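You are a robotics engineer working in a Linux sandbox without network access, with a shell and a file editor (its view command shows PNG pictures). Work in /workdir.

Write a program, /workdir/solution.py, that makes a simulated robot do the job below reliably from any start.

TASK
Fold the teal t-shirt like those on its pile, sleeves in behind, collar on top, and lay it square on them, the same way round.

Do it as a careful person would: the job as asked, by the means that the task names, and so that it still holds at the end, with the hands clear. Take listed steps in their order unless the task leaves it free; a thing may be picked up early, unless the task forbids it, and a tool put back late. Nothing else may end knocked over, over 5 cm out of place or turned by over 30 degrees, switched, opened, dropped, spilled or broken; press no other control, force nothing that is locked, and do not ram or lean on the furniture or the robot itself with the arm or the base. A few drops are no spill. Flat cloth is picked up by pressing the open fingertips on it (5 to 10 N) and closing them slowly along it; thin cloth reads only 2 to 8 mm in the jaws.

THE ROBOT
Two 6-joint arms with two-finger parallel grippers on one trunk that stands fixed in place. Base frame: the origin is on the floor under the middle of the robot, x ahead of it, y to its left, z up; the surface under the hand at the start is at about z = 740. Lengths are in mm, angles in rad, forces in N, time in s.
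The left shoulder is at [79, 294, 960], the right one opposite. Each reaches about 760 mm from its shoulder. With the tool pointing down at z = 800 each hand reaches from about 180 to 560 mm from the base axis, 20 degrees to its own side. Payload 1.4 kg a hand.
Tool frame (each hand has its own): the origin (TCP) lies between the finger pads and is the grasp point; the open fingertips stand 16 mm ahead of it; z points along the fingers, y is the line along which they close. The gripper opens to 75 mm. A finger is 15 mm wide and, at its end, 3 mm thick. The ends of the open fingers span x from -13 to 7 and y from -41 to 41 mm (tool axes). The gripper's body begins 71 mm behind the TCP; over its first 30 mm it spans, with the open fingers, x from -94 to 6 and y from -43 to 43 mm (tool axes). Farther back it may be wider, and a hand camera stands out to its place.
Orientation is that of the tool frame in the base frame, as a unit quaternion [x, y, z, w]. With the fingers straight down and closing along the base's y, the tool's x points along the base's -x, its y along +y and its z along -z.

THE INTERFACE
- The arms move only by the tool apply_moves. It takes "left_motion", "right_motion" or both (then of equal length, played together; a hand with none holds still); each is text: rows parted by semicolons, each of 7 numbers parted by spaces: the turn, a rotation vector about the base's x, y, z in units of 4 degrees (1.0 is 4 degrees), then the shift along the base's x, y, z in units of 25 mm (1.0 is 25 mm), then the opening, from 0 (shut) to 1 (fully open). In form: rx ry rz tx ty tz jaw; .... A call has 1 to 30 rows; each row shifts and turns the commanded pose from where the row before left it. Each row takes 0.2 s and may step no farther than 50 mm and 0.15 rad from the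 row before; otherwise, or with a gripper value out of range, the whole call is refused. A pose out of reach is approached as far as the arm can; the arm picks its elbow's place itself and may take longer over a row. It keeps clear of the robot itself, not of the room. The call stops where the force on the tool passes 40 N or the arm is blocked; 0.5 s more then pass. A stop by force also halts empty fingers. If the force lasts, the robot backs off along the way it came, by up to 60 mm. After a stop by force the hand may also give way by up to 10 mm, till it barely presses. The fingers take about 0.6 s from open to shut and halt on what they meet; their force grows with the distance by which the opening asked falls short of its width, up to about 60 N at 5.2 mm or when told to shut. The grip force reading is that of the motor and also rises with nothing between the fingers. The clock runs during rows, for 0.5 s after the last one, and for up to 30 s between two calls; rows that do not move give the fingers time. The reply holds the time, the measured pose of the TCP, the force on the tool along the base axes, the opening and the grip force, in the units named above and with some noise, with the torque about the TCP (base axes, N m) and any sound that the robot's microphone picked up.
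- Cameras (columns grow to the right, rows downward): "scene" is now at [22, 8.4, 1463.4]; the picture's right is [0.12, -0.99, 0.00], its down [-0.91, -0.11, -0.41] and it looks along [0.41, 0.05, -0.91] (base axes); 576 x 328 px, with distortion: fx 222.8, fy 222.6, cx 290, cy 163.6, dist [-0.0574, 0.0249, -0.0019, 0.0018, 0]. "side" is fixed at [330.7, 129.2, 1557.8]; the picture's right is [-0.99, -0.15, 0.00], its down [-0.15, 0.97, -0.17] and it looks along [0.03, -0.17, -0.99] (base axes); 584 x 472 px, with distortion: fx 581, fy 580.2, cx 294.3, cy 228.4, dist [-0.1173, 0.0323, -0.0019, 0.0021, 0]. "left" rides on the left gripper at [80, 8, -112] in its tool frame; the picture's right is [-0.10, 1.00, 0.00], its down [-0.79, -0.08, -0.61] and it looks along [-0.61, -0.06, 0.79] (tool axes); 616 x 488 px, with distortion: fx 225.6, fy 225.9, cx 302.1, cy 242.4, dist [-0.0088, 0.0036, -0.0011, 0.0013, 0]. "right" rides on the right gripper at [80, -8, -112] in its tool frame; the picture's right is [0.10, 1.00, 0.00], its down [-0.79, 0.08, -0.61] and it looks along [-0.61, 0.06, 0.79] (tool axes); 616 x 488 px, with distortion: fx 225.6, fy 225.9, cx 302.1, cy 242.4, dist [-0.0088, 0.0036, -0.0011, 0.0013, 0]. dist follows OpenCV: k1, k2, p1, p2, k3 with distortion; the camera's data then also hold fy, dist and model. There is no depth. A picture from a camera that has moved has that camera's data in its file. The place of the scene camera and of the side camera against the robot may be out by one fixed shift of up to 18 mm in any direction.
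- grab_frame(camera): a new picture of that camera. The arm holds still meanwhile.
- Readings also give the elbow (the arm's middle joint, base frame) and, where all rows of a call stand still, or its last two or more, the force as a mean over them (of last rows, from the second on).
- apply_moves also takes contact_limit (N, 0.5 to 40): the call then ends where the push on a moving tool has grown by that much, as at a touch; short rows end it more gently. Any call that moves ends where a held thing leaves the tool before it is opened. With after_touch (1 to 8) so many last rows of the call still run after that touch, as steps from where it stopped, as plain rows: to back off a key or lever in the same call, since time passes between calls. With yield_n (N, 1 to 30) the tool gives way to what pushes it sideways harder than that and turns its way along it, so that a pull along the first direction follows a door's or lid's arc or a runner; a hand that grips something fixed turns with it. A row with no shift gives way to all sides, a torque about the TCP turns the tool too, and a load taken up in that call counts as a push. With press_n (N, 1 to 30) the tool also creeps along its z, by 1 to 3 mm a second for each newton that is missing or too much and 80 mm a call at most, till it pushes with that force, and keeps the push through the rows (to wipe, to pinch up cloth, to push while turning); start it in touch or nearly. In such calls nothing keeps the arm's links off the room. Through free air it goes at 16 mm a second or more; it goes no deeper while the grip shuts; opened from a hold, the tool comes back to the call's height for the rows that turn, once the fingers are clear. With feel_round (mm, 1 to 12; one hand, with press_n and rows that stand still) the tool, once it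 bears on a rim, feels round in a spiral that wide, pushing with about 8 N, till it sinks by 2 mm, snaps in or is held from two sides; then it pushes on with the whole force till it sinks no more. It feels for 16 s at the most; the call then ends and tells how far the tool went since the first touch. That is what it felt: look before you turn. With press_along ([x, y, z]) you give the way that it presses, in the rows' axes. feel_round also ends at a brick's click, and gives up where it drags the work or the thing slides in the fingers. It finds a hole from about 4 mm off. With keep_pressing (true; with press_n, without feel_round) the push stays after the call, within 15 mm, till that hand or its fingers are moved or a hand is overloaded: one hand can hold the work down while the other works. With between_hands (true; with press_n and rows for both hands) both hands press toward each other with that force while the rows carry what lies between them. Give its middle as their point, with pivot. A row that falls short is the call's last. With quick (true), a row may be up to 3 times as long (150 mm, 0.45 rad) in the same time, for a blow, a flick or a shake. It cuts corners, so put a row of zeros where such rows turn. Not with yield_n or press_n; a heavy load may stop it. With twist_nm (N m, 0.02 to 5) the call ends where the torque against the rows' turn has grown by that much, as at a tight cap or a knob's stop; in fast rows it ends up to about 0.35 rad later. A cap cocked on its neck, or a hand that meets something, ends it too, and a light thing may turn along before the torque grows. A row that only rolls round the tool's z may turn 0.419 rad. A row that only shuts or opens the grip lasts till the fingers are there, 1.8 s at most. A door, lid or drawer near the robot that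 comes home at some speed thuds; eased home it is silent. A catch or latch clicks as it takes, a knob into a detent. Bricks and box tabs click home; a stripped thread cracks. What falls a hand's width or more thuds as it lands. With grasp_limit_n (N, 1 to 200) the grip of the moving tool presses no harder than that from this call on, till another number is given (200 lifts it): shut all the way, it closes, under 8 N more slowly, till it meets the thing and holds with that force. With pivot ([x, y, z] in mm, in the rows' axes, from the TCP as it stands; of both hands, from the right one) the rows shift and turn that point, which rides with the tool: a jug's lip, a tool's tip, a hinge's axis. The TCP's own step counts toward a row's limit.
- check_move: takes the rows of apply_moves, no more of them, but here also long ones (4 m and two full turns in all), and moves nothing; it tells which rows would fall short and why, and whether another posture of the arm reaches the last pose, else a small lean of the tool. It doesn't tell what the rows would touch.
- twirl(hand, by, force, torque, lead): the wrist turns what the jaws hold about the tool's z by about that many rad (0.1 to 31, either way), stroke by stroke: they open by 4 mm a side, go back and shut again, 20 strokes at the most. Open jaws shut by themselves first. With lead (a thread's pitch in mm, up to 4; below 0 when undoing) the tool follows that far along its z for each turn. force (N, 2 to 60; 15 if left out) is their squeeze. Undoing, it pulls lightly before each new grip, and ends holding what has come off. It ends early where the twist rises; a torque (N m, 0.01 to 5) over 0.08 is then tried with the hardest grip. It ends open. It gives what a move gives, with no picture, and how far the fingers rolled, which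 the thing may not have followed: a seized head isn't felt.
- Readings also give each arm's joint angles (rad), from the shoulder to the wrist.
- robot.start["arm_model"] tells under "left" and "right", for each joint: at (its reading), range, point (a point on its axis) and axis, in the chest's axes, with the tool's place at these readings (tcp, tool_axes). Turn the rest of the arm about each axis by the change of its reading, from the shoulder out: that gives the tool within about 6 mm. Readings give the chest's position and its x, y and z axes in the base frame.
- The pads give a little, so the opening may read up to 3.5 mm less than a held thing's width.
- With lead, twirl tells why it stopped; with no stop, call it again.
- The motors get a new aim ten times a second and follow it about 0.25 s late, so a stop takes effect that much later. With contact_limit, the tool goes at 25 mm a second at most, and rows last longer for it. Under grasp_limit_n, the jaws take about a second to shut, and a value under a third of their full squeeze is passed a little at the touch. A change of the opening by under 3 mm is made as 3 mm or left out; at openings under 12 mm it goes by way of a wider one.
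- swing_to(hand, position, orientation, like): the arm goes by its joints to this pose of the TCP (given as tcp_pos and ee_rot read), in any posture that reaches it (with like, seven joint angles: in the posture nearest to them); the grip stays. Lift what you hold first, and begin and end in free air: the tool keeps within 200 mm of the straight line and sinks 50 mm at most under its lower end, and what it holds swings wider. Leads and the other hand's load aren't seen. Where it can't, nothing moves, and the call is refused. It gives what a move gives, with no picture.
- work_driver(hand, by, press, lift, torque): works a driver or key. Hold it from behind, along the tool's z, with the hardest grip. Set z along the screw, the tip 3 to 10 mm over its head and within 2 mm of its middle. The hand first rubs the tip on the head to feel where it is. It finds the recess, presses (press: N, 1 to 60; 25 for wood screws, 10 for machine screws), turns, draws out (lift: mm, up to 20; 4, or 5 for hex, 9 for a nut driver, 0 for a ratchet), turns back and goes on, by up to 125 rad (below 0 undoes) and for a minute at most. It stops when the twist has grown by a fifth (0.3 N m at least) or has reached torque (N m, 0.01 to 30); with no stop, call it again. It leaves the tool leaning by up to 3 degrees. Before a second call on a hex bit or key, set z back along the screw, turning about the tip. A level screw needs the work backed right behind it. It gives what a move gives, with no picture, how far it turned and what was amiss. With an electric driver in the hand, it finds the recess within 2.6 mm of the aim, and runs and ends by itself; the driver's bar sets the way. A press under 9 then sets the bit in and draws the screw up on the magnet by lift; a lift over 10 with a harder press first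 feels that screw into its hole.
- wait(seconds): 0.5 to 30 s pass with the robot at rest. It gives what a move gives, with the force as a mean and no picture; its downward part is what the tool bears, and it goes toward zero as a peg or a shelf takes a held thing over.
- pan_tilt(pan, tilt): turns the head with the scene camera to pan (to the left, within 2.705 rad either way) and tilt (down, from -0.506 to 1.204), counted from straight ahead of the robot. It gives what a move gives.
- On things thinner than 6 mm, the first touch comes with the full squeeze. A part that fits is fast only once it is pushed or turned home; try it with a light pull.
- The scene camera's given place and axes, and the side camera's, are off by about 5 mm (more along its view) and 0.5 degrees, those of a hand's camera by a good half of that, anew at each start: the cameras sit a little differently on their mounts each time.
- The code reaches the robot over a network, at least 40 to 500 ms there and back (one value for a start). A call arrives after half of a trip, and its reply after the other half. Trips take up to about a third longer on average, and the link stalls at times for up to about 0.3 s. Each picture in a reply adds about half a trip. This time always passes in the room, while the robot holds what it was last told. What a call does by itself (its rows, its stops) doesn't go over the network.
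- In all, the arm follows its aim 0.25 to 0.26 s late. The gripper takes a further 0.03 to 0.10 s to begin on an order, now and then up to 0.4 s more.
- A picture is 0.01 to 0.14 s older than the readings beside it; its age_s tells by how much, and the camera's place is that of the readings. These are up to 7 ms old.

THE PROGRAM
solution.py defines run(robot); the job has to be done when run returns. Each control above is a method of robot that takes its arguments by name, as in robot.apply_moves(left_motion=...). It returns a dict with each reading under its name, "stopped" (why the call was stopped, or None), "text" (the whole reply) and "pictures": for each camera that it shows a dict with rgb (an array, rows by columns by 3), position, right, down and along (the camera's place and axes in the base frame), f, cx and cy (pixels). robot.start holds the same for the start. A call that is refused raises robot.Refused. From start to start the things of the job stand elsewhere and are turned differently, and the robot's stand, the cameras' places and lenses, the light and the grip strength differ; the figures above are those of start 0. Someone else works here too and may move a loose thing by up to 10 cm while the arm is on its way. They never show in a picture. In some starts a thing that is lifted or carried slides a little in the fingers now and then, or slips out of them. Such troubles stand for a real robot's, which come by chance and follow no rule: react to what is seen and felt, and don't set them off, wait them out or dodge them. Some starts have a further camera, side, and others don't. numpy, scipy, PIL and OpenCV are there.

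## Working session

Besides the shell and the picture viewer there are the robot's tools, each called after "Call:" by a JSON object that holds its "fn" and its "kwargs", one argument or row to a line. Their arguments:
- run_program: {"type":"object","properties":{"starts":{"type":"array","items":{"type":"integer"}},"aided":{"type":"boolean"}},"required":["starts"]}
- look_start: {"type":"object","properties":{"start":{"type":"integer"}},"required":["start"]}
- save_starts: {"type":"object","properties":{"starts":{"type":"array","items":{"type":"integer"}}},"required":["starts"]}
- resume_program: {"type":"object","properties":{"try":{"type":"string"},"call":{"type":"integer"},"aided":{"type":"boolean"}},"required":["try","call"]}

Start 0 reads:
t: 0.0
left_tcp_pos: [340.4, 202.0, 982.8]
left_ee_rot: [0.001, 1.0, 0.003, 0.002]
left_ft_force: [-1.3, 0.9, 0.0]
left_moment: [0.04, 0.01, 0.03]
left_gripper_width: 75.0
left_grasp_force: 0.1
left_joint angles: [0.297, 0.255, 0.0, 1.524, 1.361, 1.578, 0.295]
left_elbow: [143.1, 275.2, 1214.9]
right_tcp_pos: [259.2, -86.4, 999.6]
right_ee_rot: [-0.001, 1.0, 0.002, 0.0]
right_ft_force: [-0.7, -0.5, -0.2]
right_moment: [0.0, -0.01, 0.03]
right_gripper_width: 75.0
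right_grasp_force: 0.0
right_joint angles: [0.719, 0.195, 0.0, 1.532, 1.41, 1.566, 0.717]
right_elbow: [114.1, -253.0, 1219.0]
chest position: [-0.1, -0.0, 960.1]
chest axes: [[1.0, 0.0004, 0.0], [-0.0004, 1.0, 0.0], [0.0, 0.0, 1.0]]
head pan, tilt: [0.122, 1.15]
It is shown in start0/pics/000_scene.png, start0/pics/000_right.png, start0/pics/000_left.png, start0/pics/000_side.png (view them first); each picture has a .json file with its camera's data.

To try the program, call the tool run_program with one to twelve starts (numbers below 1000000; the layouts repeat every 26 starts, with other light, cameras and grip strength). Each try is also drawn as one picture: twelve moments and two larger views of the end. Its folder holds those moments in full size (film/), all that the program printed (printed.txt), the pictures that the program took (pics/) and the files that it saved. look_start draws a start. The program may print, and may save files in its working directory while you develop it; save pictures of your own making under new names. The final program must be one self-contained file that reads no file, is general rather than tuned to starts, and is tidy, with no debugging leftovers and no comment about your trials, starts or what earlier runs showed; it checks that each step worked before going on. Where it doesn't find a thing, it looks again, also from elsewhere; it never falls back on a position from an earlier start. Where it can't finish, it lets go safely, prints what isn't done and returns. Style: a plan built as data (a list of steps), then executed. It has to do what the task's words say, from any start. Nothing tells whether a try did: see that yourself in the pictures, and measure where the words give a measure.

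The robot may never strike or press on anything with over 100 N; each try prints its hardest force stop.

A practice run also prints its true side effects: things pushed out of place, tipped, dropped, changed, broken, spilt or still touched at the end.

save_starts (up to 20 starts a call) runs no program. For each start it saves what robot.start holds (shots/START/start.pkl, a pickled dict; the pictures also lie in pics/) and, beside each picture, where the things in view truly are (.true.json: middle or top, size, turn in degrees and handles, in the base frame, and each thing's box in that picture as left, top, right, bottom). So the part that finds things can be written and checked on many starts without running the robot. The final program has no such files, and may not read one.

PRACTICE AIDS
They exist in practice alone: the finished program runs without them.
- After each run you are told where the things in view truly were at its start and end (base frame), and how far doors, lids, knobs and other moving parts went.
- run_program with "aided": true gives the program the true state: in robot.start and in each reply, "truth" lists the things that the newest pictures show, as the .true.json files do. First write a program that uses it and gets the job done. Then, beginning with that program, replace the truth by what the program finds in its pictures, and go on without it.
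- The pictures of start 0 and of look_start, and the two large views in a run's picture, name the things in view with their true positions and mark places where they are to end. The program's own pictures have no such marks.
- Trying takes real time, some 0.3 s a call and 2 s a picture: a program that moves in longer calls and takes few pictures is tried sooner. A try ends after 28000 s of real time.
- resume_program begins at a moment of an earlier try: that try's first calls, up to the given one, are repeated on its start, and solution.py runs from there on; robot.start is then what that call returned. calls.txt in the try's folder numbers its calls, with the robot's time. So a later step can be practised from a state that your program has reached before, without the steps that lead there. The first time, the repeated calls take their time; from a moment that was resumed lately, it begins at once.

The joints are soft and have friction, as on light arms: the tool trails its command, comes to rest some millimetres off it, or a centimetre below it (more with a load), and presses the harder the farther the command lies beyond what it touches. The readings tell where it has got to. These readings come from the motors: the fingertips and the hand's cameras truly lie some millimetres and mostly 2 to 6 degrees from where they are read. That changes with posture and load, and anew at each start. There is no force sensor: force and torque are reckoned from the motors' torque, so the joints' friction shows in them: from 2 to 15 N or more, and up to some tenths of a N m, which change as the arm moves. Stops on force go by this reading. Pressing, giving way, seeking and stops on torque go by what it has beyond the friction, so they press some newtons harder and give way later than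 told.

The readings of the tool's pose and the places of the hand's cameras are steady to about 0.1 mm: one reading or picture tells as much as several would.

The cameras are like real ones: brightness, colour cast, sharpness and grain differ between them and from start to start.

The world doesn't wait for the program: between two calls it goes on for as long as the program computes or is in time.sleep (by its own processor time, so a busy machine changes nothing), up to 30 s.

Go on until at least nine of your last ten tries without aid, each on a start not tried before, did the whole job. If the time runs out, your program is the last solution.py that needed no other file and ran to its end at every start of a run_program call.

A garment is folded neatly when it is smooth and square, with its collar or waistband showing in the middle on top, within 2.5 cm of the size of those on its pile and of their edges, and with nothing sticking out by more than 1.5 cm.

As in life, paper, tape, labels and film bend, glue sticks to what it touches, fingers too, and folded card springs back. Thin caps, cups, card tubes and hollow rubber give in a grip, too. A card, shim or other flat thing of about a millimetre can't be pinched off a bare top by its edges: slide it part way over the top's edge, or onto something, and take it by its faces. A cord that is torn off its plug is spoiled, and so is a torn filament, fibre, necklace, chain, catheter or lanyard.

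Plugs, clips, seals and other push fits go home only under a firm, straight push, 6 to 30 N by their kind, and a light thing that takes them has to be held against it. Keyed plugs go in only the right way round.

```bash
cd /workdir; ls -laR . | head -50; cat start0/pics/*.json; nproc; python3 -c "import sys, cv2, numpy, scipy; print(sys.version, cv2.__version__, numpy.__version__, scipy.__version__)"; pip list 2>/dev/null
```

```text
.:
total 16
drwxr-xr-x  4 agent agent 4096 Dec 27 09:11 .
drwxr-xr-x 22 root  root  4096 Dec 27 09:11 ..
drwxr-xr-x  2 agent agent 4096 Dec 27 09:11 pics
drwxr-xr-x  3 agent agent 4096 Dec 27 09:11 start0

./pics:
total 8
drwxr-xr-x 2 agent agent 4096 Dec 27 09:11 .
drwxr-xr-x 4 agent agent 4096 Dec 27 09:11 ..

./start0:
total 12
drwxr-xr-x 3 agent agent 4096 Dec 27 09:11 .
drwxr-xr-x 4 agent agent 4096 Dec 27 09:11 ..
drwxr-xr-x 2 agent agent 4096 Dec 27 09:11 pics

./start0/pics:
total 1256
drwxr-xr-x 2 agent agent   4096 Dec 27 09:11 .
drwxr-xr-x 3 agent agent   4096 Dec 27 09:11 ..
-rw-r--r-- 1 agent agent    274 Jan  1  1970 000_left.json
-rw-r--r-- 1 agent agent 314200 Jan  1  1970 000_left.png
-rw-r--r-- 1 agent agent    273 Jan  1  1970 000_right.json
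-rw-r--r-- 1 agent agent 326519 Jan  1  1970 000_right.png
-rw-r--r-- 1 agent agent    272 Jan  1  1970 000_scene.json
-rw-r--r-- 1 agent agent 286767 Jan  1  1970 000_scene.png
-rw-r--r-- 1 agent agent    276 Jan  1  1970 000_side.json
-rw-r--r-- 1 agent agent 325766 Jan  1  1970 000_side.png
{"position": [259.3, 209.1, 1094.2], "right": [0.1003, 0.995, 0.0065], "down": [0.7847, -0.0831, 0.6144], "along": [0.6118, -0.0565, -0.789], "f": 225.6, "cx": 302.1, "cy": 242.4, "fy": 225.9, "dist": [-0.0088, 0.0036, -0.0011, 0.0013, 0], "model": "radial", "age_s": 0.102}{"position": [178.6, -94.9, 1110.0], "right": [-0.0974, 0.9952, 0.005], "down": [0.7871, 0.074, 0.6124], "along": [0.6092, 0.0635, -0.7905], "f": 225.6, "cx": 302.1, "cy": 242.4, "fy": 225.9, "dist": [-0.0088, 0.0036, -0.0011, 0.0013, 0], "model": "radial", "age_s": 0.096}{"position": [22.0, 8.4, 1463.4], "right": [0.1218, -0.9926, 0.0], "down": [-0.9058, -0.1112, -0.4089], "along": [0.4059, 0.0498, -0.9126], "f": 222.8, "cx": 290.0, "cy": 163.6, "fy": 222.6, "dist": [-0.0574, 0.0249, -0.0019, 0.0018, 0], "model": "radial", "age_s": 0.109}{"position": [330.7, 129.2, 1557.8], "right": [-0.9884, -0.1519, 0.0], "down": [-0.1498, 0.9744, -0.1675], "along": [0.0254, -0.1656, -0.9859], "f": 581.0, "cx": 294.3, "cy": 228.4, "fy": 580.2, "dist": [-0.1173, 0.0323, -0.0019, 0.0021, 0], "model": "radial", "age_s": 0.122}2
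3.13.15 (main, Aug  5 2026, 12:25:43) [GCC 15.3.0] 4.12.0 2.3.5 1.16.1
```

View /workdir/start0/pics/000_scene.png

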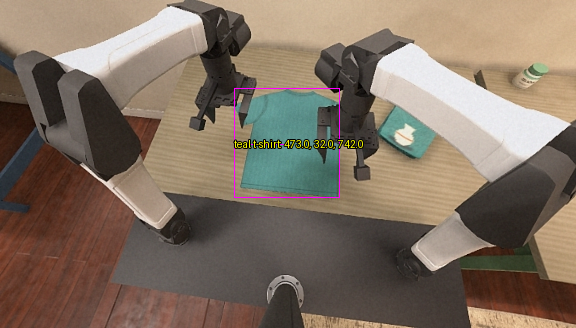

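View /workdir/start0/pics/000_side.png

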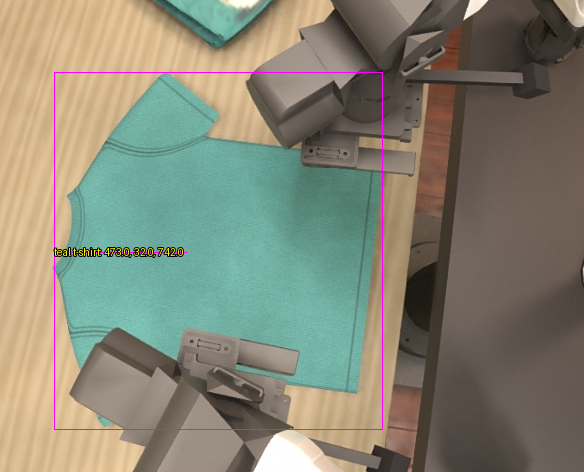

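View /workdir/start0/pics/000_left.png

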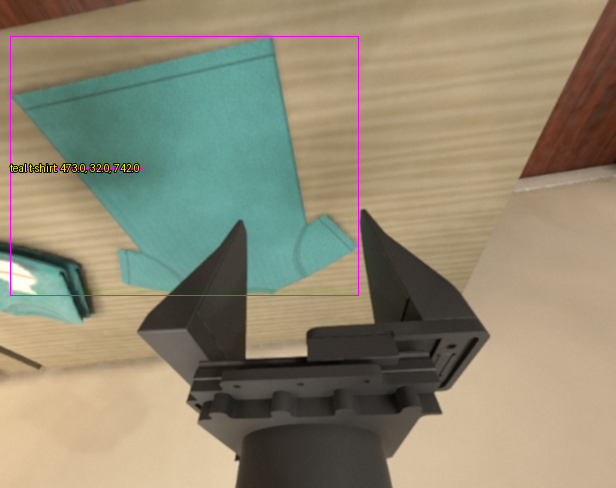

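View /workdir/start0/pics/000_right.png

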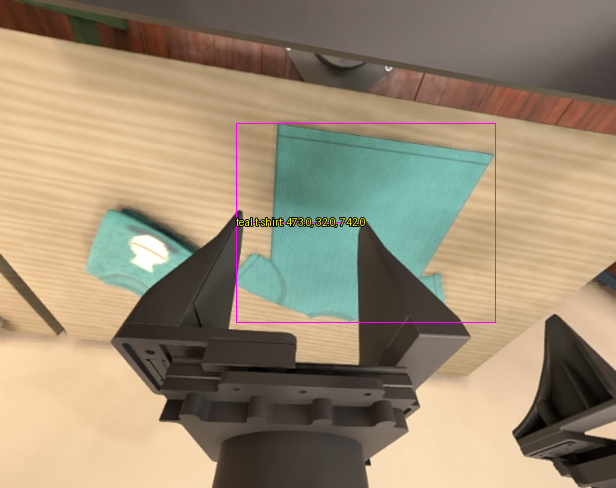

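Call:
{"fn": "save_starts", "kwargs": {
  "starts": [0,1,2,3,4,5,6,7,8,9,10,11,12]
}}

```text
shots/0: start.pkl, pics/000_scene.true.json, pics/000_right.true.json, pics/000_left.true.json, pics/000_side.true.json
shots/1: start.pkl, pics/000_scene.true.json, pics/000_right.true.json, pics/000_left.true.json, pics/000_side.true.json
shots/2: start.pkl, pics/000_scene.true.json, pics/000_right.true.json, pics/000_left.true.json, pics/000_side.true.json
shots/3: start.pkl, pics/000_scene.true.json, pics/000_right.true.json, pics/000_left.true.json, pics/000_side.true.json
shots/4: start.pkl, pics/000_scene.true.json, pics/000_right.true.json, pics/000_left.true.json, pics/000_side.true.json
shots/5: start.pkl, pics/000_scene.true.json, pics/000_right.true.json, pics/000_left.true.json, pics/000_side.true.json
shots/6: start.pkl, pics/000_scene.true.json, pics/000_right.true.json, pics/000_left.true.json, pics/000_side.true.json
shots/7: start.pkl, pics/000_scene.true.json, pics/000_right.true.json, pics/000_left.true.json, pics/000_side.true.json
shots/8: start.pkl, pics/000_scene.true.json, pics/000_right.true.json, pics/000_left.true.json, pics/000_side.true.json
shots/9: start.pkl, pics/000_scene.true.json, pics/000_right.true.json, pics/000_left.true.json, pics/000_side.true.json
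shots/10: start.pkl, pics/000_scene.true.json, pics/000_right.true.json, pics/000_left.true.json, pics/000_side.true.json
shots/11: start.pkl, pics/000_scene.true.json, pics/000_right.true.json, pics/000_left.true.json, pics/000_side.true.json
shots/12: start.pkl, pics/000_scene.true.json, pics/000_right.true.json, pics/000_left.true.json, pics/000_side.true.json
```

Call:
{"fn": "look_start", "kwargs": {
  "start": 1
}}

```text
t: 0.0
left_tcp_pos: [316.2, 108.3, 952.6]
left_ee_rot: [0.001, 1.0, -0.003, 0.001]
left_ft_force: [0.4, -0.5, 0.4]
left_moment: [0.02, 0.01, -0.01]
left_gripper_width: 74.9
left_grasp_force: 0.1
left_joint angles: [0.567, 0.321, 0.0, 1.559, 1.257, 1.566, 0.565]
left_elbow: [146.9, 243.9, 1210.1]
right_tcp_pos: [322.8, -227.9, 990.6]
right_ee_rot: [-0.001, 1.0, 0.003, 0.002]
right_ft_force: [0.7, 0.1, -0.7]
right_moment: [-0.04, 0.02, -0.01]
right_gripper_width: 74.9
right_grasp_force: 0.2
right_joint angles: [0.229, 0.159, 0.0, 1.609, 1.367, 1.567, 0.227]
right_elbow: [120.2, -285.9, 1221.0]
chest position: [0.0, 0.1, 960.2]
chest axes: [[1.0, 0.0, 0.0], [0.0, 1.0, 0.0], [0.0, 0.0, 1.0]]
head pan, tilt: [-0.094, 1.148]
pictures: runs/002_start1/pics/000_scene.png, runs/002_start1/pics/000_right.png, runs/002_start1/pics/000_left.png, runs/002_start1/pics/000_side.png
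```

```bash
cd /workdir; ls shots/0 shots/0/pics; cat shots/0/pics/*.true.json; echo; for i in $(seq 1 12); do echo $i; cat shots/$i/pics/000_scene.true.json; echo; done; python3 -c "
import pickle
d=pickle.load(open('shots/0/start.pkl','rb'))
for k,v in d.items():
    if k!='pictures': print(k,v)
for k,v in d['pictures'].items(): print(k,{a:b for a,b in v.items() if a!='rgb'})
"
```

```text
shots/0:
pics
start.pkl

shots/0/pics:
000_left.json
000_left.png
000_left.true.json
000_right.json
000_right.png
000_right.true.json
000_scene.json
000_scene.png
000_scene.true.json
000_side.json
000_side.png
000_side.true.json
{"time_s": 0.0, "things": [{"name": "teal t-shirt", "centre": [473.0, 32.0, 742.0], "corners": [[239.0, 195.0, 742.0], [245.0, -138.0, 742.0], [592.0, -218.0, 743.0], [583.0, 287.0, 743.0]], "top_z": 748.0, "own_corners": [[245.0, -138.0, 742.0], [239.0, 195.0, 742.0], [583.0, 287.0, 743.0], [592.0, -218.0, 743.0]], "lies_open": 1.0, "neck": [676.0, 36.0, 742.0], "box": [10, 36, 358, 295]}]}{"time_s": 0.0, "things": [{"name": "teal t-shirt", "centre": [473.0, 32.0, 742.0], "corners": [[239.0, 195.0, 742.0], [245.0, -138.0, 742.0], [592.0, -218.0, 743.0], [583.0, 287.0, 743.0]], "top_z": 748.0, "own_corners": [[245.0, -138.0, 742.0], [239.0, 195.0, 742.0], [583.0, 287.0, 743.0], [592.0, -218.0, 743.0]], "lies_open": 1.0, "neck": [676.0, 36.0, 742.0], "box": [236, 123, 495, 322]}]}{"time_s": 0.0, "things": [{"name": "teal t-shirt", "centre": [473.0, 32.0, 742.0], "corners": [[239.0, 195.0, 742.0], [245.0, -138.0, 742.0], [592.0, -218.0, 743.0], [583.0, 287.0, 743.0]], "top_z": 748.0, "own_corners": [[245.0, -138.0, 742.0], [239.0, 195.0, 742.0], [583.0, 287.0, 743.0], [592.0, -218.0, 743.0]], "lies_open": 1.0, "neck": [676.0, 36.0, 742.0], "box": [234, 88, 339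, 197]}]}{"time_s": 0.0, "things": [{"name": "teal t-shirt", "centre": [473.0, 32.0, 742.0], "corners": [[239.0, 195.0, 742.0], [245.0, -138.0, 742.0], [592.0, -218.0, 743.0], [583.0, 287.0, 743.0]], "top_z": 748.0, "own_corners": [[245.0, -138.0, 742.0], [239.0, 195.0, 742.0], [583.0, 287.0, 743.0], [592.0, -218.0, 743.0]], "lies_open": 1.0, "neck": [676.0, 36.0, 742.0], "box": [54, 72, 382, 429]}]}
1
{"time_s": 0.0, "things": [{"name": "teal t-shirt", "centre": [485.0, -4.0, 742.0], "corners": [[234.0, 131.0, 742.0], [277.0, -199.0, 742.0], [631.0, -240.0, 743.0], [567.0, 261.0, 743.0]], "top_z": 748.0, "own_corners": [[277.0, -199.0, 742.0], [234.0, 131.0, 742.0], [567.0, 261.0, 743.0], [631.0, -240.0, 743.0]], "lies_open": 1.0, "neck": [686.0, 22.0, 742.0], "box": [212, 77, 341, 201]}, {"name": "folded teal t-shirt", "centre": [403.0, -489.0, 771.0], "size": [189.0, 229.0, 21.0], "yaw": -59.0, "tilt": 0, "foot_top_z": [761.0, 782.0], "box": [384, 101, 457, 168]}, {"name": "folded teal t-shirt", "centre": [408.0, -484.0, 750.0], "size": [189.0, 229.0, 21.0], "yaw": -62.0, "tilt": 0, "foot_top_z": [738.0, 762.0], "box": [379, 119, 427, 170]}]}
2
{"time_s": 0.0, "things": [{"name": "teal t-shirt", "centre": [517.0, -72.0, 742.0], "corners": [[238.0, -12.0, 742.0], [370.0, -317.0, 742.0], [722.0, -259.0, 743.0], [522.0, 205.0, 743.0]], "top_z": 748.0, "own_corners": [[370.0, -317.0, 742.0], [238.0, -12.0, 742.0], [522.0, 205.0, 743.0], [722.0, -259.0, 743.0]], "lies_open": 1.0, "neck": [703.0, 8.0, 742.0], "box": [182, 67, 337, 197]}, {"name": "folded teal t-shirt", "centre": [441.0, -503.0, 771.0], "size": [189.0, 229.0, 21.0], "yaw": -70.0, "tilt": 0, "foot_top_z": [761.0, 782.0], "box": [344, 72, 414, 131]}, {"name": "folded teal t-shirt", "centre": [450.0, -494.0, 750.0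], "size": [189.0, 229.0, 21.0], "yaw": -72.0, "tilt": 0, "foot_top_z": [738.0, 762.0], "box": [341, 90, 385, 134]}]}
3
{"time_s": 0.0, "things": [{"name": "teal t-shirt", "centre": [425.0, -92.0, 742.0], "corners": [[176.0, 47.0, 742.0], [214.0, -284.0, 742.0], [568.0, -330.0, 743.0], [511.0, 171.0, 743.0]], "top_z": 748.0, "own_corners": [[214.0, -284.0, 742.0], [176.0, 47.0, 742.0], [511.0, 171.0, 743.0], [568.0, -330.0, 743.0]], "lies_open": 1.0, "neck": [627.0, -69.0, 742.0], "box": [183, 59, 346, 201]}, {"name": "folded teal t-shirt", "centre": [382.0, -457.0, 771.0], "size": [189.0, 229.0, 21.0], "yaw": -67.0, "tilt": 0, "foot_top_z": [761.0, 782.0], "box": [336, 53, 418, 123]}, {"name": "folded teal t-shirt", "centre": [390.0, -450.0, 750.0], "size": [189.0, 229.0, 21.0], "yaw": -69.0, "tilt": 0, "foot_top_z": [738.0, 762.0], "box": [336, 61, 384, 126]}]}
4
{"time_s": 0.0, "things": [{"name": "teal t-shirt", "centre": [508.0, -12.0, 742.0], "corners": [[248.0, 105.0, 742.0], [314.0, -221.0, 742.0], [671.0, -236.0, 743.0], [570.0, 258.0, 743.0]], "top_z": 748.0, "own_corners": [[314.0, -221.0, 742.0], [248.0, 105.0, 742.0], [570.0, 258.0, 743.0], [671.0, -236.0, 743.0]], "lies_open": 1.0, "neck": [707.0, 29.0, 742.0], "box": [201, 72, 353, 198]}, {"name": "folded teal t-shirt", "centre": [352.0, -499.0, 771.0], "size": [189.0, 229.0, 21.0], "yaw": -88.0, "tilt": 0, "foot_top_z": [761.0, 782.0], "box": [404, 119, 473, 184]}, {"name": "folded teal t-shirt", "centre": [362.0, -494.0, 750.0], "size": [189.0, 229.0, 21.0], "yaw": -91.0, "tilt": 0, "foot_top_z": [738.0, 762.0], "box": [400, 124, 460, 185]}]}
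5
{"time_s": 0.0, "things": [{"name": "teal t-shirt", "centre": [459.0, -104.0, 742.0], "corners": [[221.0, -261.0, 742.0], [563.0, -361.0, 743.0], [585.0, 143.0, 743.0], [235.0, 72.0, 742.0]], "top_z": 748.0, "own_corners": [[221.0, -261.0, 742.0], [235.0, 72.0, 742.0], [585.0, 143.0, 743.0], [563.0, -361.0, 743.0]], "lies_open": 1.0, "neck": [662.0, -113.0, 742.0], "box": [206, 82, 331, 200]}, {"name": "folded teal t-shirt", "centre": [457.0, -447.0, 771.0], "size": [189.0, 229.0, 21.0], "yaw": -104.0, "tilt": 0, "foot_top_z": [761.0, 782.0], "box": [331, 74, 378, 122]}, {"name": "folded teal t-shirt", "centre": [466.0, -447.0, 750.0], "size": [189.0, 229.0, 21.0], "yaw": -106.0, "tilt": 0, "foot_top_z": [738.0, 762.0], "box": [325, 100, 373, 124]}]}
6
{"time_s": 0.0, "things": [{"name": "teal t-shirt", "centre": [426.0, 129.0, 742.0], "corners": [[173.0, -2.0, 742.0], [503.0, -137.0, 743.0], [577.0, 362.0, 743.0], [221.0, 328.0, 742.0]], "top_z": 748.0, "own_corners": [[173.0, -2.0, 742.0], [221.0, 328.0, 742.0], [577.0, 362.0, 743.0], [503.0, -137.0, 743.0]], "lies_open": 1.0, "neck": [627.0, 99.0, 742.0], "box": [244, 70, 378, 189]}, {"name": "folded teal t-shirt", "centre": [424.0, -302.0, 771.0], "size": [189.0, 229.0, 21.0], "yaw": -109.0, "tilt": 0, "foot_top_z": [761.0, 782.0], "box": [398, 130, 471, 202]}, {"name": "folded teal t-shirt", "centre": [434.0, -300.0, 750.0], "size": [189.0, 229.0, 21.0], "yaw": -112.0, "tilt": 0, "foot_top_z": [738.0, 762.0], "box": [394, 131, 435, 200]}]}
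7
{"time_s": 0.0, "things": [{"name": "teal t-shirt", "centre": [519.0, 104.0, 742.0], "corners": [[282.0, 262.0, 742.0], [294.0, -70.0, 742.0], [643.0, -144.0, 743.0], [625.0, 360.0, 743.0]], "top_z": 748.0, "own_corners": [[294.0, -70.0, 742.0], [282.0, 262.0, 742.0], [625.0, 360.0, 743.0], [643.0, -144.0, 743.0]], "lies_open": 1.0, "neck": [722.0, 111.0, 742.0], "box": [195, 108, 309, 219]}, {"name": "folded teal t-shirt", "centre": [498.0, -426.0, 771.0], "size": [189.0, 229.0, 21.0], "yaw": -108.0, "tilt": 0, "foot_top_z": [761.0, 782.0], "box": [381, 130, 418, 180]}, {"name": "folded teal t-shirt", "centre": [507.0, -424.0, 750.0], "size": [189.0, 229.0, 21.0], "yaw": -110.0, "tilt": 0, "foot_top_z": [738.0, 762.0], "box": [376, 129, 410, 181]}]}
8
{"time_s": 0.0, "things": [{"name": "teal t-shirt", "centre": [499.0, 13.0, 742.0], "corners": [[260.0, -142.0, 742.0], [601.0, -245.0, 743.0], [626.0, 259.0, 743.0], [276.0, 190.0, 742.0]], "top_z": 748.0, "own_corners": [[260.0, -142.0, 742.0], [276.0, 190.0, 742.0], [626.0, 259.0, 743.0], [601.0, -245.0, 743.0]], "lies_open": 1.0, "neck": [702.0, 3.0, 742.0], "box": [239, 131, 363, 240]}, {"name": "folded teal t-shirt", "centre": [456.0, -390.0, 771.0], "size": [189.0, 229.0, 21.0], "yaw": -67.0, "tilt": 0, "foot_top_z": [761.0, 782.0], "box": [374, 162, 433, 221]}, {"name": "folded teal t-shirt", "centre": [464.0, -382.0, 750.0], "size": [189.0, 229.0, 21.0], "yaw": -70.0, "tilt": 0, "foot_top_z": [738.0, 762.0], "box": [371, 169, 405, 222]}]}
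9
{"time_s": 0.0, "things": [{"name": "teal t-shirt", "centre": [490.0, 33.0, 742.0], "corners": [[254.0, -126.0, 742.0], [597.0, -223.0, 743.0], [613.0, 282.0, 743.0], [264.0, 207.0, 742.0]], "top_z": 748.0, "own_corners": [[254.0, -126.0, 742.0], [264.0, 207.0, 742.0], [613.0, 282.0, 743.0], [597.0, -223.0, 743.0]], "lies_open": 1.0, "neck": [693.0, 27.0, 742.0], "box": [250, 81, 383, 223]}, {"name": "folded teal t-shirt", "centre": [423.0, -406.0, 771.0], "size": [189.0, 229.0, 21.0], "yaw": -117.0, "tilt": 0, "foot_top_z": [761.0, 782.0], "box": [434, 151, 524, 241]}, {"name": "folded teal t-shirt", "centre": [432.0, -403.0, 750.0], "size": [189.0, 229.0, 21.0], "yaw": -119.0, "tilt": 0, "foot_top_z": [738.0, 762.0], "box": [429, 152, 484, 239]}]}
10
{"time_s": 0.0, "things": [{"name": "teal t-shirt", "centre": [442.0, -106.0, 742.0], "corners": [[201.0, 46.0, 742.0], [221.0, -286.0, 742.0], [572.0, -350.0, 743.0], [541.0, 153.0, 743.0]], "top_z": 750.0, "own_corners": [[221.0, -286.0, 742.0], [201.0, 46.0, 742.0], [541.0, 153.0, 743.0], [572.0, -350.0, 743.0]], "lies_open": 1.0, "neck": [645.0, -93.0, 742.0], "box": [185, 60, 355, 208]}, {"name": "folded teal t-shirt", "centre": [508.0, -469.0, 771.0], "size": [189.0, 229.0, 21.0], "yaw": -102.0, "tilt": 0, "foot_top_z": [761.0, 782.0], "box": [353, 41, 412, 99]}, {"name": "folded teal t-shirt", "centre": [518.0, -471.0, 750.0], "size": [189.0, 229.0, 21.0], "yaw": -105.0, "tilt": 0, "foot_top_z": [738.0, 762.0], "box": [350, 74, 406, 101]}]}
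11
{"time_s": 0.0, "things": [{"name": "teal t-shirt", "centre": [472.0, 37.0, 742.0], "corners": [[230.0, -113.0, 742.0], [569.0, -223.0, 743.0], [604.0, 281.0, 743.0], [253.0, 219.0, 742.0]], "top_z": 748.0, "own_corners": [[230.0, -113.0, 742.0], [253.0, 219.0, 742.0], [604.0, 281.0, 743.0], [569.0, -223.0, 743.0]], "lies_open": 1.0, "neck": [674.0, 23.0, 742.0], "box": [251, 76, 379, 193]}, {"name": "folded teal t-shirt", "centre": [325.0, -495.0, 771.0], "size": [189.0, 229.0, 21.0], "yaw": -72.0, "tilt": 0, "foot_top_z": [761.0, 782.0], "box": [433, 159, 488, 222]}, {"name": "folded teal t-shirt", "centre": [334.0, -484.0, 750.0], "size": [189.0, 229.0, 21.0], "yaw": -74.0, "tilt": 0, "foot_top_z": [738.0, 762.0], "box": [429, 161, 465, 225]}]}
12
{"time_s": 0.0, "things": [{"name": "teal t-shirt", "centre": [452.0, -47.0, 742.0], "corners": [[212.0, 108.0, 742.0], [229.0, -225.0, 742.0], [580.0, -293.0, 743.0], [554.0, 211.0, 743.0]], "top_z": 748.0, "own_corners": [[229.0, -225.0, 742.0], [212.0, 108.0, 742.0], [554.0, 211.0, 743.0], [580.0, -293.0, 743.0]], "lies_open": 1.0, "neck": [655.0, -36.0, 742.0], "box": [236, 83, 384, 203]}, {"name": "folded teal t-shirt", "centre": [463.0, -567.0, 771.0], "size": [189.0, 229.0, 21.0], "yaw": -108.0, "tilt": 0, "foot_top_z": [761.0, 782.0], "box": [442, 114, 501, 173]}]}
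stopped None
text t: 0.0
left_tcp_pos: [340.4, 202.0, 982.8]
left_ee_rot: [0.001, 1.0, 0.003, 0.002]
left_ft_force: [-1.3, 0.9, 0.0]
left_moment: [0.04, 0.01, 0.03]
left_gripper_width: 75.0
left_grasp_force: 0.1
left_joint angles: [0.297, 0.255, 0.0, 1.524, 1.361, 1.578, 0.295]
left_elbow: [143.1, 275.2, 1214.9]
right_tcp_pos: [259.2, -86.4, 999.6]
right_ee_rot: [-0.001, 1.0, 0.002, 0.0]
right_ft_force: [-0.7, -0.5, -0.2]
right_moment: [0.0, -0.01, 0.03]
right_gripper_width: 75.0
right_grasp_force: 0.0
right_joint angles: [0.719, 0.195, 0.0, 1.532, 1.41, 1.566, 0.717]
right_elbow: [114.1, -253.0, 1219.0]
chest position: [-0.1, -0.0, 960.1]
chest axes: [[1.0, 0.0004, 0.0], [-0.0004, 1.0, 0.0], [0.0, 0.0, 1.0]]
head pan, tilt: [0.122, 1.15]
t 0.0
left_tcp_pos [340.4, 202.0, 982.8]
left_ee_rot [0.001, 1.0, 0.003, 0.002]
left_ft_force [-1.3, 0.9, 0.0]
left_moment [0.04, 0.01, 0.03]
left_gripper_width 75.0
left_grasp_force 0.1
left_joint angles [0.297, 0.255, 0.0, 1.524, 1.361, 1.578, 0.295]
left_elbow [143.1, 275.2, 1214.9]
right_tcp_pos [259.2, -86.4, 999.6]
right_ee_rot [-0.001, 1.0, 0.002, 0.0]
right_ft_force [-0.7, -0.5, -0.2]
right_moment [0.0, -0.01, 0.03]
right_gripper_width 75.0
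right_grasp_force 0.0
right_joint angles [0.719, 0.195, 0.0, 1.532, 1.41, 1.566, 0.717]
right_elbow [114.1, -253.0, 1219.0]
chest position [-0.1, -0.0, 960.1]
chest axes [[1.0, 0.0004, 0.0], [-0.0004, 1.0, 0.0], [0.0, 0.0, 1.0]]
head pan, tilt [0.122, 1.15]
arm_model {'left': {'at': [0.29758, 0.25517, 0.0, 1.52455, 1.36066, 1.5783, 0.29548], 'range': [[-2.58309, 3.01942], [-1.53589, 2.05949], [0.0, 0.0], [0.03491, 3.05433], [-1.53589, 1.53589], [0.03491, 3.10669], [-2.05949, 2.05949]], 'point': [[60.0, 300.0, -40.9], [79.1, 294.1, 0.0], [79.1, 294.1, 0.0], [142.8, 274.6, 255.5], [383.9, 200.7, 263.4], [421.7, 189.1, 189.4], [384.1, 200.9, 154.1]], 'axis': [[0.0, 0.0, -1.0], [0.2931, 0.9561, 0.0], [0.0, 0.0, 0.0], [0.2931, 0.9561, 0.0], [0.2931, 0.9561, 0.0], [0.9561, -0.2931, 0.0013], [-0.0034, -0.0068, 1.0]], 'slides': [False, False, False, False, False, False, False], 'tcp': [340.5, 201.9, 22.9], 'tool_axes': [[-1.0, 0.002, -0.0034], [0.002, 1.0, 0.0068], [0.0034, 0.0068, -1.0]]}, 'right': {'at': [0.7189, 0.19495, 0.0, 1.5331, 1.4097, 1.56643, 0.7182], 'range': [[-2.58309, 3.01942], [-1.53589, 2.05949], [0.0, 0.0], [0.03491, 3.05433], [-1.53589, 1.53589], [0.03491, 3.10669], [-2.05949, 2.05949]], 'point': [[60.0, -300.0, -40.9], [75.0, -286.8, 0.0], [75.0, -286.8, 0.0], [113.5, -253.1, 259.0], [302.7, -87.6, 279.9], [332.6, -61.4, 206.1], [302.9, -87.2, 170.6]], 'axis': [[0.0, 0.0, 1.0], [-0.6586, 0.7525, 0.0], [0.0, 0.0, 0.0], [-0.6586, 0.7525, 0.0], [-0.6586, 0.7525, 0.0], [-0.7525, -0.6586, -0.0039], [0.0001, 0.0059, -1.0]], 'slides': [False, False, False, False, False, False, False], 'tcp': [258.9, -86.5, 39.6], 'tool_axes': [[-1.0, -0.0008, -0.0001], [-0.0008, 1.0, 0.0059], [0.0001, 0.0059, -1.0]]}}
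scene {'position': array([  22. ,    8.4, 1463.4]), 'right': array([ 0.1218, -0.9926,  0.    ]), 'down': array([-0.9058, -0.1112, -0.4089]), 'along': array([ 0.4059,  0.0498, -0.9126]), 'f': 222.8, 'cx': 290.0, 'cy': 163.6, 'fy': 222.6, 'dist': array([-0.0574,  0.0249, -0.0019,  0.0018,  0.    ]), 'model': 'radial', 'age_s': 0.109}
right {'position': array([ 178.6,  -94.9, 1110. ]), 'right': array([-0.0974,  0.9952,  0.005 ]), 'down': array([0.7871, 0.074 , 0.6124]), 'along': array([ 0.6092,  0.0635, -0.7905]), 'f': 225.6, 'cx': 302.1, 'cy': 242.4, 'fy': 225.9, 'dist': array([-0.0088,  0.0036, -0.0011,  0.0013,  0.    ]), 'model': 'radial', 'age_s': 0.096}
left {'position': array([ 259.3,  209.1, 1094.2]), 'right': array([0.1003, 0.995 , 0.0065]), 'down': array([ 0.7847, -0.0831,  0.6144]), 'along': array([ 0.6118, -0.0565, -0.789 ]), 'f': 225.6, 'cx': 302.1, 'cy': 242.4, 'fy': 225.9, 'dist': array([-0.0088,  0.0036, -0.0011,  0.0013,  0.    ]), 'model': 'radial', 'age_s': 0.102}
side {'position': array([ 330.7,  129.2, 1557.8]), 'right': array([-0.9884, -0.1519,  0.    ]), 'down': array([-0.1498,  0.9744, -0.1675]), 'along': array([ 0.0254, -0.1656, -0.9859]), 'f': 581.0, 'cx': 294.3, 'cy': 228.4, 'fy': 580.2, 'dist': array([-0.1173,  0.0323, -0.0019,  0.0021,  0.    ]), 'model': 'radial', 'age_s': 0.122}
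```

```bash
cd /workdir; mkdir -p tools view; cat > tools/mont.py <<'E'
import sys,cv2,numpy as np
def mont(files,out,cols=3,w=None,labels=None):
    ims=[cv2.imread(f) if isinstance(f,str) else f for f in files]
    if w: ims=[cv2.resize(i,(w,int(i.shape[0]*w/i.shape[1])),interpolation=cv2.INTER_AREA if w<i.shape[1] else cv2.INTER_CUBIC) for i in ims]
    H=max(i.shape[0] for i in ims);W=max(i.shape[1] for i in ims)
    rows=(len(ims)+cols-1)//cols
    M=np.zeros((rows*H,cols*W,3),np.uint8)
    for k,i in enumerate(ims):
        r,c=divmod(k,cols); M[r*H:r*H+i.shape[0],c*W:c*W+i.shape[1]]=i
        l=labels[k] if labels else (files[k][-28:] if isinstance(files[k],str) else str(k))
        cv2.putText(M,l,(c*W+3,r*H+14),0,0.45,(0,255,255),1)
    cv2.imwrite(out,M)
if __name__=='__main__':
    mont(sys.argv[4:],sys.argv[1],int(sys.argv[2]),int(sys.argv[3]))
E
python3 tools/mont.py view/a.png 3 576 $(for i in $(seq 1 12); do echo shots/$i/pics/000_scene.png; done)
```

```text
(no output)
```

View /workdir/view/a.png

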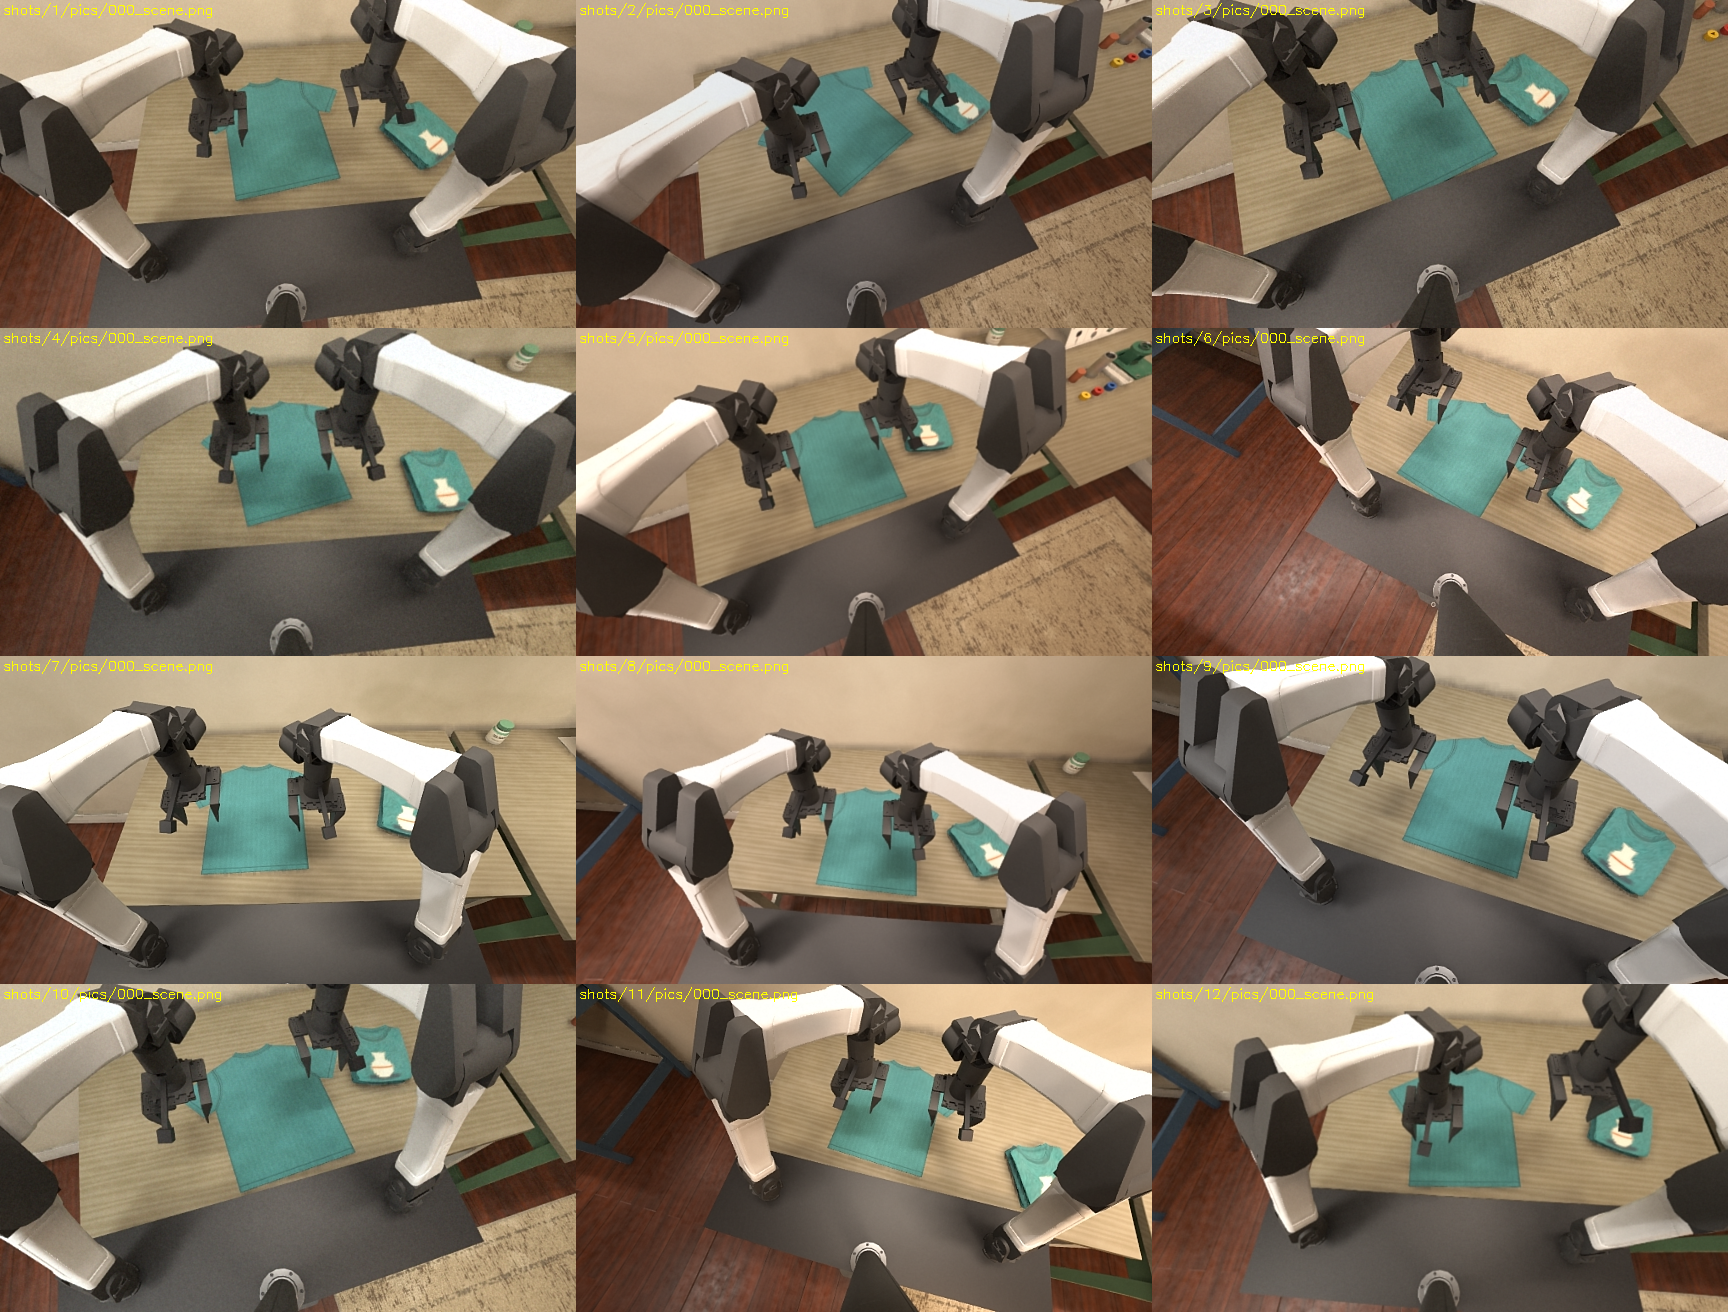

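Call:
{"fn": "save_starts", "kwargs": {
  "starts": [13,14,15,16,17,18,19,20,21,22,23,24,25,26,27,28]
}}

```text
shots/13: start.pkl, pics/000_scene.true.json, pics/000_right.true.json, pics/000_left.true.json, pics/000_side.true.json
shots/14: start.pkl, pics/000_scene.true.json, pics/000_right.true.json, pics/000_left.true.json, pics/000_side.true.json
shots/15: start.pkl, pics/000_scene.true.json, pics/000_right.true.json, pics/000_left.true.json, pics/000_side.true.json
shots/16: start.pkl, pics/000_scene.true.json, pics/000_right.true.json, pics/000_left.true.json, pics/000_side.true.json
shots/17: start.pkl, pics/000_scene.true.json, pics/000_right.true.json, pics/000_left.true.json, pics/000_side.true.json
shots/18: start.pkl, pics/000_scene.true.json, pics/000_right.true.json, pics/000_left.true.json, pics/000_side.true.json
shots/19: start.pkl, pics/000_scene.true.json, pics/000_right.true.json, pics/000_left.true.json, pics/000_side.true.json
shots/20: start.pkl, pics/000_scene.true.json, pics/000_right.true.json, pics/000_left.true.json, pics/000_side.true.json
shots/21: start.pkl, pics/000_scene.true.json, pics/000_right.true.json, pics/000_left.true.json, pics/000_side.true.json
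shots/22: start.pkl, pics/000_scene.true.json, pics/000_right.true.json, pics/000_left.true.json, pics/000_side.true.json
shots/23: start.pkl, pics/000_scene.true.json, pics/000_right.true.json, pics/000_left.true.json, pics/000_side.true.json
shots/24: start.pkl, pics/000_scene.true.json, pics/000_right.true.json, pics/000_left.true.json, pics/000_side.true.json
shots/25: start.pkl, pics/000_scene.true.json, pics/000_right.true.json, pics/000_left.true.json, pics/000_side.true.json
shots/26: start.pkl, pics/000_scene.true.json, pics/000_right.true.json, pics/000_left.true.json, pics/000_side.true.json
shots/27: start.pkl, pics/000_scene.true.json, pics/000_right.true.json, pics/000_left.true.json, pics/000_side.true.json
shots/28: start.pkl, pics/000_scene.true.json, pics/000_right.true.json, pics/000_left.true.json, pics/000_side.true.json
```

```bash
cd /workdir; python3 tools/mont.py view/a.png 3 576 $(for i in $(seq 13 27); do echo shots/$i/pics/000_scene.png; done); cat > tools/tab.py <<'E'
import json,glob,numpy as np,pickle,os
for s in sorted(int(x) for x in os.listdir('shots')):
    T={}
    for f in glob.glob(f'shots/{s}/pics/*.true.json'):
        for t in json.load(open(f))['things']:
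            T[(t['name'],t['centre'][2])]=t
    sh=[t for k,t in T.items() if k[0]=='teal t-shirt'][0]
    oc=np.array(sh['own_corners']);n=np.array(sh['neck']);h=(oc[0]+oc[1])/2
    d=n-h
    p=[t for k,t in sorted(T.items()) if k[0]!='teal t-shirt']
    st=pickle.load(open(f'shots/{s}/start.pkl','rb'))
    print(s,'hem',h[:2],'neck',n[:2],'yaw %.0f len %.0f w %.0f span %.0f'%(np.degrees(np.arctan2(d[1],d[0])),np.linalg.norm(d),np.linalg.norm(oc[0]-oc[1]),np.linalg.norm(oc[2]-oc[3])),[(t['name'][:3],t['centre'],t['yaw']+90) for t in p], 'side' in st['pictures'], st['pictures']['scene']['position'],st['pictures']['scene']['f'],st['pictures']['left']['f'],st['pictures']['scene']['rgb'].shape)
E
python3 tools/tab.py
```

```text
0 hem [242.   28.5] neck [676.  36.] yaw 1 len 434 w 333 span 505 [] True [  22.     8.4 1463.4] 222.8 225.6 (328, 576, 3)
1 hem [255.5 -34. ] neck [686.  22.] yaw 7 len 434 w 333 span 505 [('fol', [408.0, -484.0, 750.0], 28.0), ('fol', [403.0, -489.0, 771.0], 31.0)] True [  22.2   -6.5 1463.5] 242.8 225.6 (328, 576, 3)
2 hem [ 304.  -164.5] neck [703.   8.] yaw 23 len 435 w 332 span 505 [('fol', [450.0, -494.0, 750.0], 18.0), ('fol', [441.0, -503.0, 771.0], 20.0)] True [  17.   -21.1 1461.9] 232.6 225.6 (328, 576, 3)
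3 hem [ 195.  -118.5] neck [627. -69.] yaw 7 len 435 w 333 span 504 [('fol', [390.0, -450.0, 750.0], 21.0), ('fol', [382.0, -457.0, 771.0], 23.0)] True [  10.9  -21.3 1458.2] 261.1 225.6 (328, 576, 3)
4 hem [281. -58.] neck [707.  29.] yaw 12 len 435 w 333 span 504 [('fol', [362.0, -494.0, 750.0], -1.0), ('fol', [352.0, -499.0, 771.0], 2.0)] True [  23.7   -6.1 1464.6] 255.2 225.6 (328, 576, 3)
5 hem [228.  -94.5] neck [ 662. -113.] yaw -2 len 434 w 333 span 504 [('fol', [466.0, -447.0, 750.0], -16.0), ('fol', [457.0, -447.0, 771.0], -14.0)] True [  13.4  -23.6 1460.2] 220.3 225.6 (328, 576, 3)
6 hem [197. 163.] neck [627.  99.] yaw -8 len 435 w 333 span 504 [('fol', [434.0, -300.0, 750.0], -22.0), ('fol', [424.0, -302.0, 771.0], -19.0)] True [   9.1   25.4 1458.2] 216.4 225.6 (328, 576, 3)
7 hem [288.  96.] neck [722. 111.] yaw 2 len 434 w 332 span 504 [('fol', [507.0, -424.0, 750.0], -20.0), ('fol', [498.0, -426.0, 771.0], -18.0)] True [  33.7   -1.5 1473.1] 247.4 225.6 (328, 576, 3)
8 hem [268.  24.] neck [702.   3.] yaw -3 len 435 w 332 span 505 [('fol', [464.0, -382.0, 750.0], 20.0), ('fol', [456.0, -390.0, 771.0], 23.0)] True [  37.2    5.2 1476.8] 226.2 225.6 (328, 576, 3)
9 hem [259.   40.5] neck [693.  27.] yaw -2 len 434 w 333 span 505 [('fol', [432.0, -403.0, 750.0], -29.0), ('fol', [423.0, -406.0, 771.0], -27.0)] True [  22.9   21.8 1466.4] 273.5 225.6 (328, 576, 3)
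10 hem [ 211. -120.] neck [645. -93.] yaw 4 len 435 w 333 span 504 [('fol', [518.0, -471.0, 750.0], -15.0), ('fol', [508.0, -469.0, 771.0], -12.0)] True [  15.3  -18.7 1460.4] 275.5 225.6 (328, 576, 3)
11 hem [241.5  53. ] neck [674.  23.] yaw -4 len 434 w 333 span 505 [('fol', [334.0, -484.0, 750.0], 16.0), ('fol', [325.0, -495.0, 771.0], 18.0)] True [  17.7   16.7 1461.5] 224.3 225.6 (328, 576, 3)
12 hem [220.5 -58.5] neck [655. -36.] yaw 3 len 435 w 333 span 505 [('fol', [463.0, -567.0, 771.0], -18.0)] True [  21.5    4.5 1462.8] 248.9 225.6 (328, 576, 3)
13 hem [310. -95.] neck [734.   1.] yaw 13 len 435 w 332 span 505 [] True [  33.   -10.8 1473.1] 236.2 225.6 (328, 576, 3)
14 hem [220.    0.5] neck [649. -68.] yaw -9 len 434 w 333 span 504 [('fol', [405.0, -485.0, 750.0], 21.0), ('fol', [397.0, -492.0, 771.0], 23.0)] True [ 2.1700e+01 -4.0000e-01  1.4629e+03] 240.4 225.6 (328, 576, 3)
15 hem [213.  51.] neck [633. 161.] yaw 15 len 434 w 333 span 505 [('fol', [427.0, -409.0, 771.0], -14.0)] True [  14.5   30.1 1462.8] 286.6 225.6 (328, 576, 3)
16 hem [ 305. -171.] neck [731. -84.] yaw 12 len 435 w 333 span 504 [('fol', [401.0, -519.0, 750.0], -2.0), ('fol', [391.0, -522.0, 771.0], 0.0)] True [  21.3  -20.  1464.8] 242.7 225.6 (328, 576, 3)
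17 hem [240.5 -33.5] neck [658.  87.] yaw 16 len 435 w 332 span 505 [('fol', [390.0, -487.0, 750.0], -18.0), ('fol', [381.0, -488.0, 771.0], -15.0)] True [1.7700e+01 5.0000e-01 1.4601e+03] 234.9 225.6 (328, 576, 3)
18 hem [274.5 -45.5] neck [ 692. -166.] yaw -16 len 435 w 332 span 505 [] True [  20.8  -19.  1464.1] 277.6 225.6 (328, 576, 3)
19 hem [268.5  10. ] neck [668. 182.] yaw 23 len 435 w 333 span 505 [('fol', [413.0, -368.0, 750.0], 13.0), ('fol', [403.0, -380.0, 771.0], 16.0)] True [  19.3   12.7 1462. ] 263.6 225.6 (328, 576, 3)
20 hem [371.5 124.5] neck [782. -17.] yaw -19 len 434 w 333 span 505 [] True [  30.7    1.7 1470.3] 259.9 225.6 (328, 576, 3)
21 hem [278.5 146.5] neck [705.  67.] yaw -11 len 434 w 333 span 505 [('fol', [406.0, -350.0, 750.0], -23.0), ('fol', [397.0, -353.0, 771.0], -21.0)] True [  18.4   21.1 1463. ] 288.2 225.6 (328, 576, 3)
22 hem [226.5  48.5] neck [645. 164.] yaw 15 len 434 w 333 span 505 [('fol', [472.0, -392.0, 750.0], 3.0), ('fol', [460.0, -399.0, 771.0], 5.0)] True [  11.    27.3 1459.8] 247.7 225.6 (328, 576, 3)
23 hem [292.   56.5] neck [ 696. -103.] yaw -22 len 434 w 332 span 504 [('fol', [534.0, -455.0, 750.0], 8.0), ('fol', [523.0, -467.0, 771.0], 10.0)] True [  25.6    5.2 1466. ] 231.9 225.6 (328, 576, 3)
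24 hem [229. -64.] neck [663. -46.] yaw 2 len 434 w 332 span 504 [('fol', [372.0, -371.0, 750.0], 1.0), ('fol', [360.0, -378.0, 771.0], 4.0)] True [  23.8   10.7 1465.1] 209.6 225.6 (328, 576, 3)
25 hem [222.   61.5] neck [646. -32.] yaw -12 len 434 w 333 span 505 [('fol', [437.0, -425.0, 750.0], -28.0), ('fol', [428.0, -429.0, 771.0], -25.0)] True [  17.7   -1.8 1460.1] 224.5 225.6 (328, 576, 3)
26 hem [242.   28.5] neck [676.  36.] yaw 1 len 434 w 333 span 505 [] True [  24.7   -1.5 1465.2] 208.5 225.6 (328, 576, 3)
27 hem [255.5 -34. ] neck [686.  22.] yaw 7 len 434 w 333 span 505 [('fol', [408.0, -484.0, 750.0], 28.0), ('fol', [403.0, -489.0, 771.0], 31.0)] True [  17.    17.8 1461.3] 214.8 225.6 (328, 576, 3)
28 hem [ 304.  -164.5] neck [703.   8.] yaw 23 len 435 w 332 span 505 [('fol', [450.0, -494.0, 750.0], 18.0), ('fol', [441.0, -503.0, 771.0], 20.0)] True [  15.1  -22.8 1461.1] 285.2 225.6 (328, 576, 3)
```

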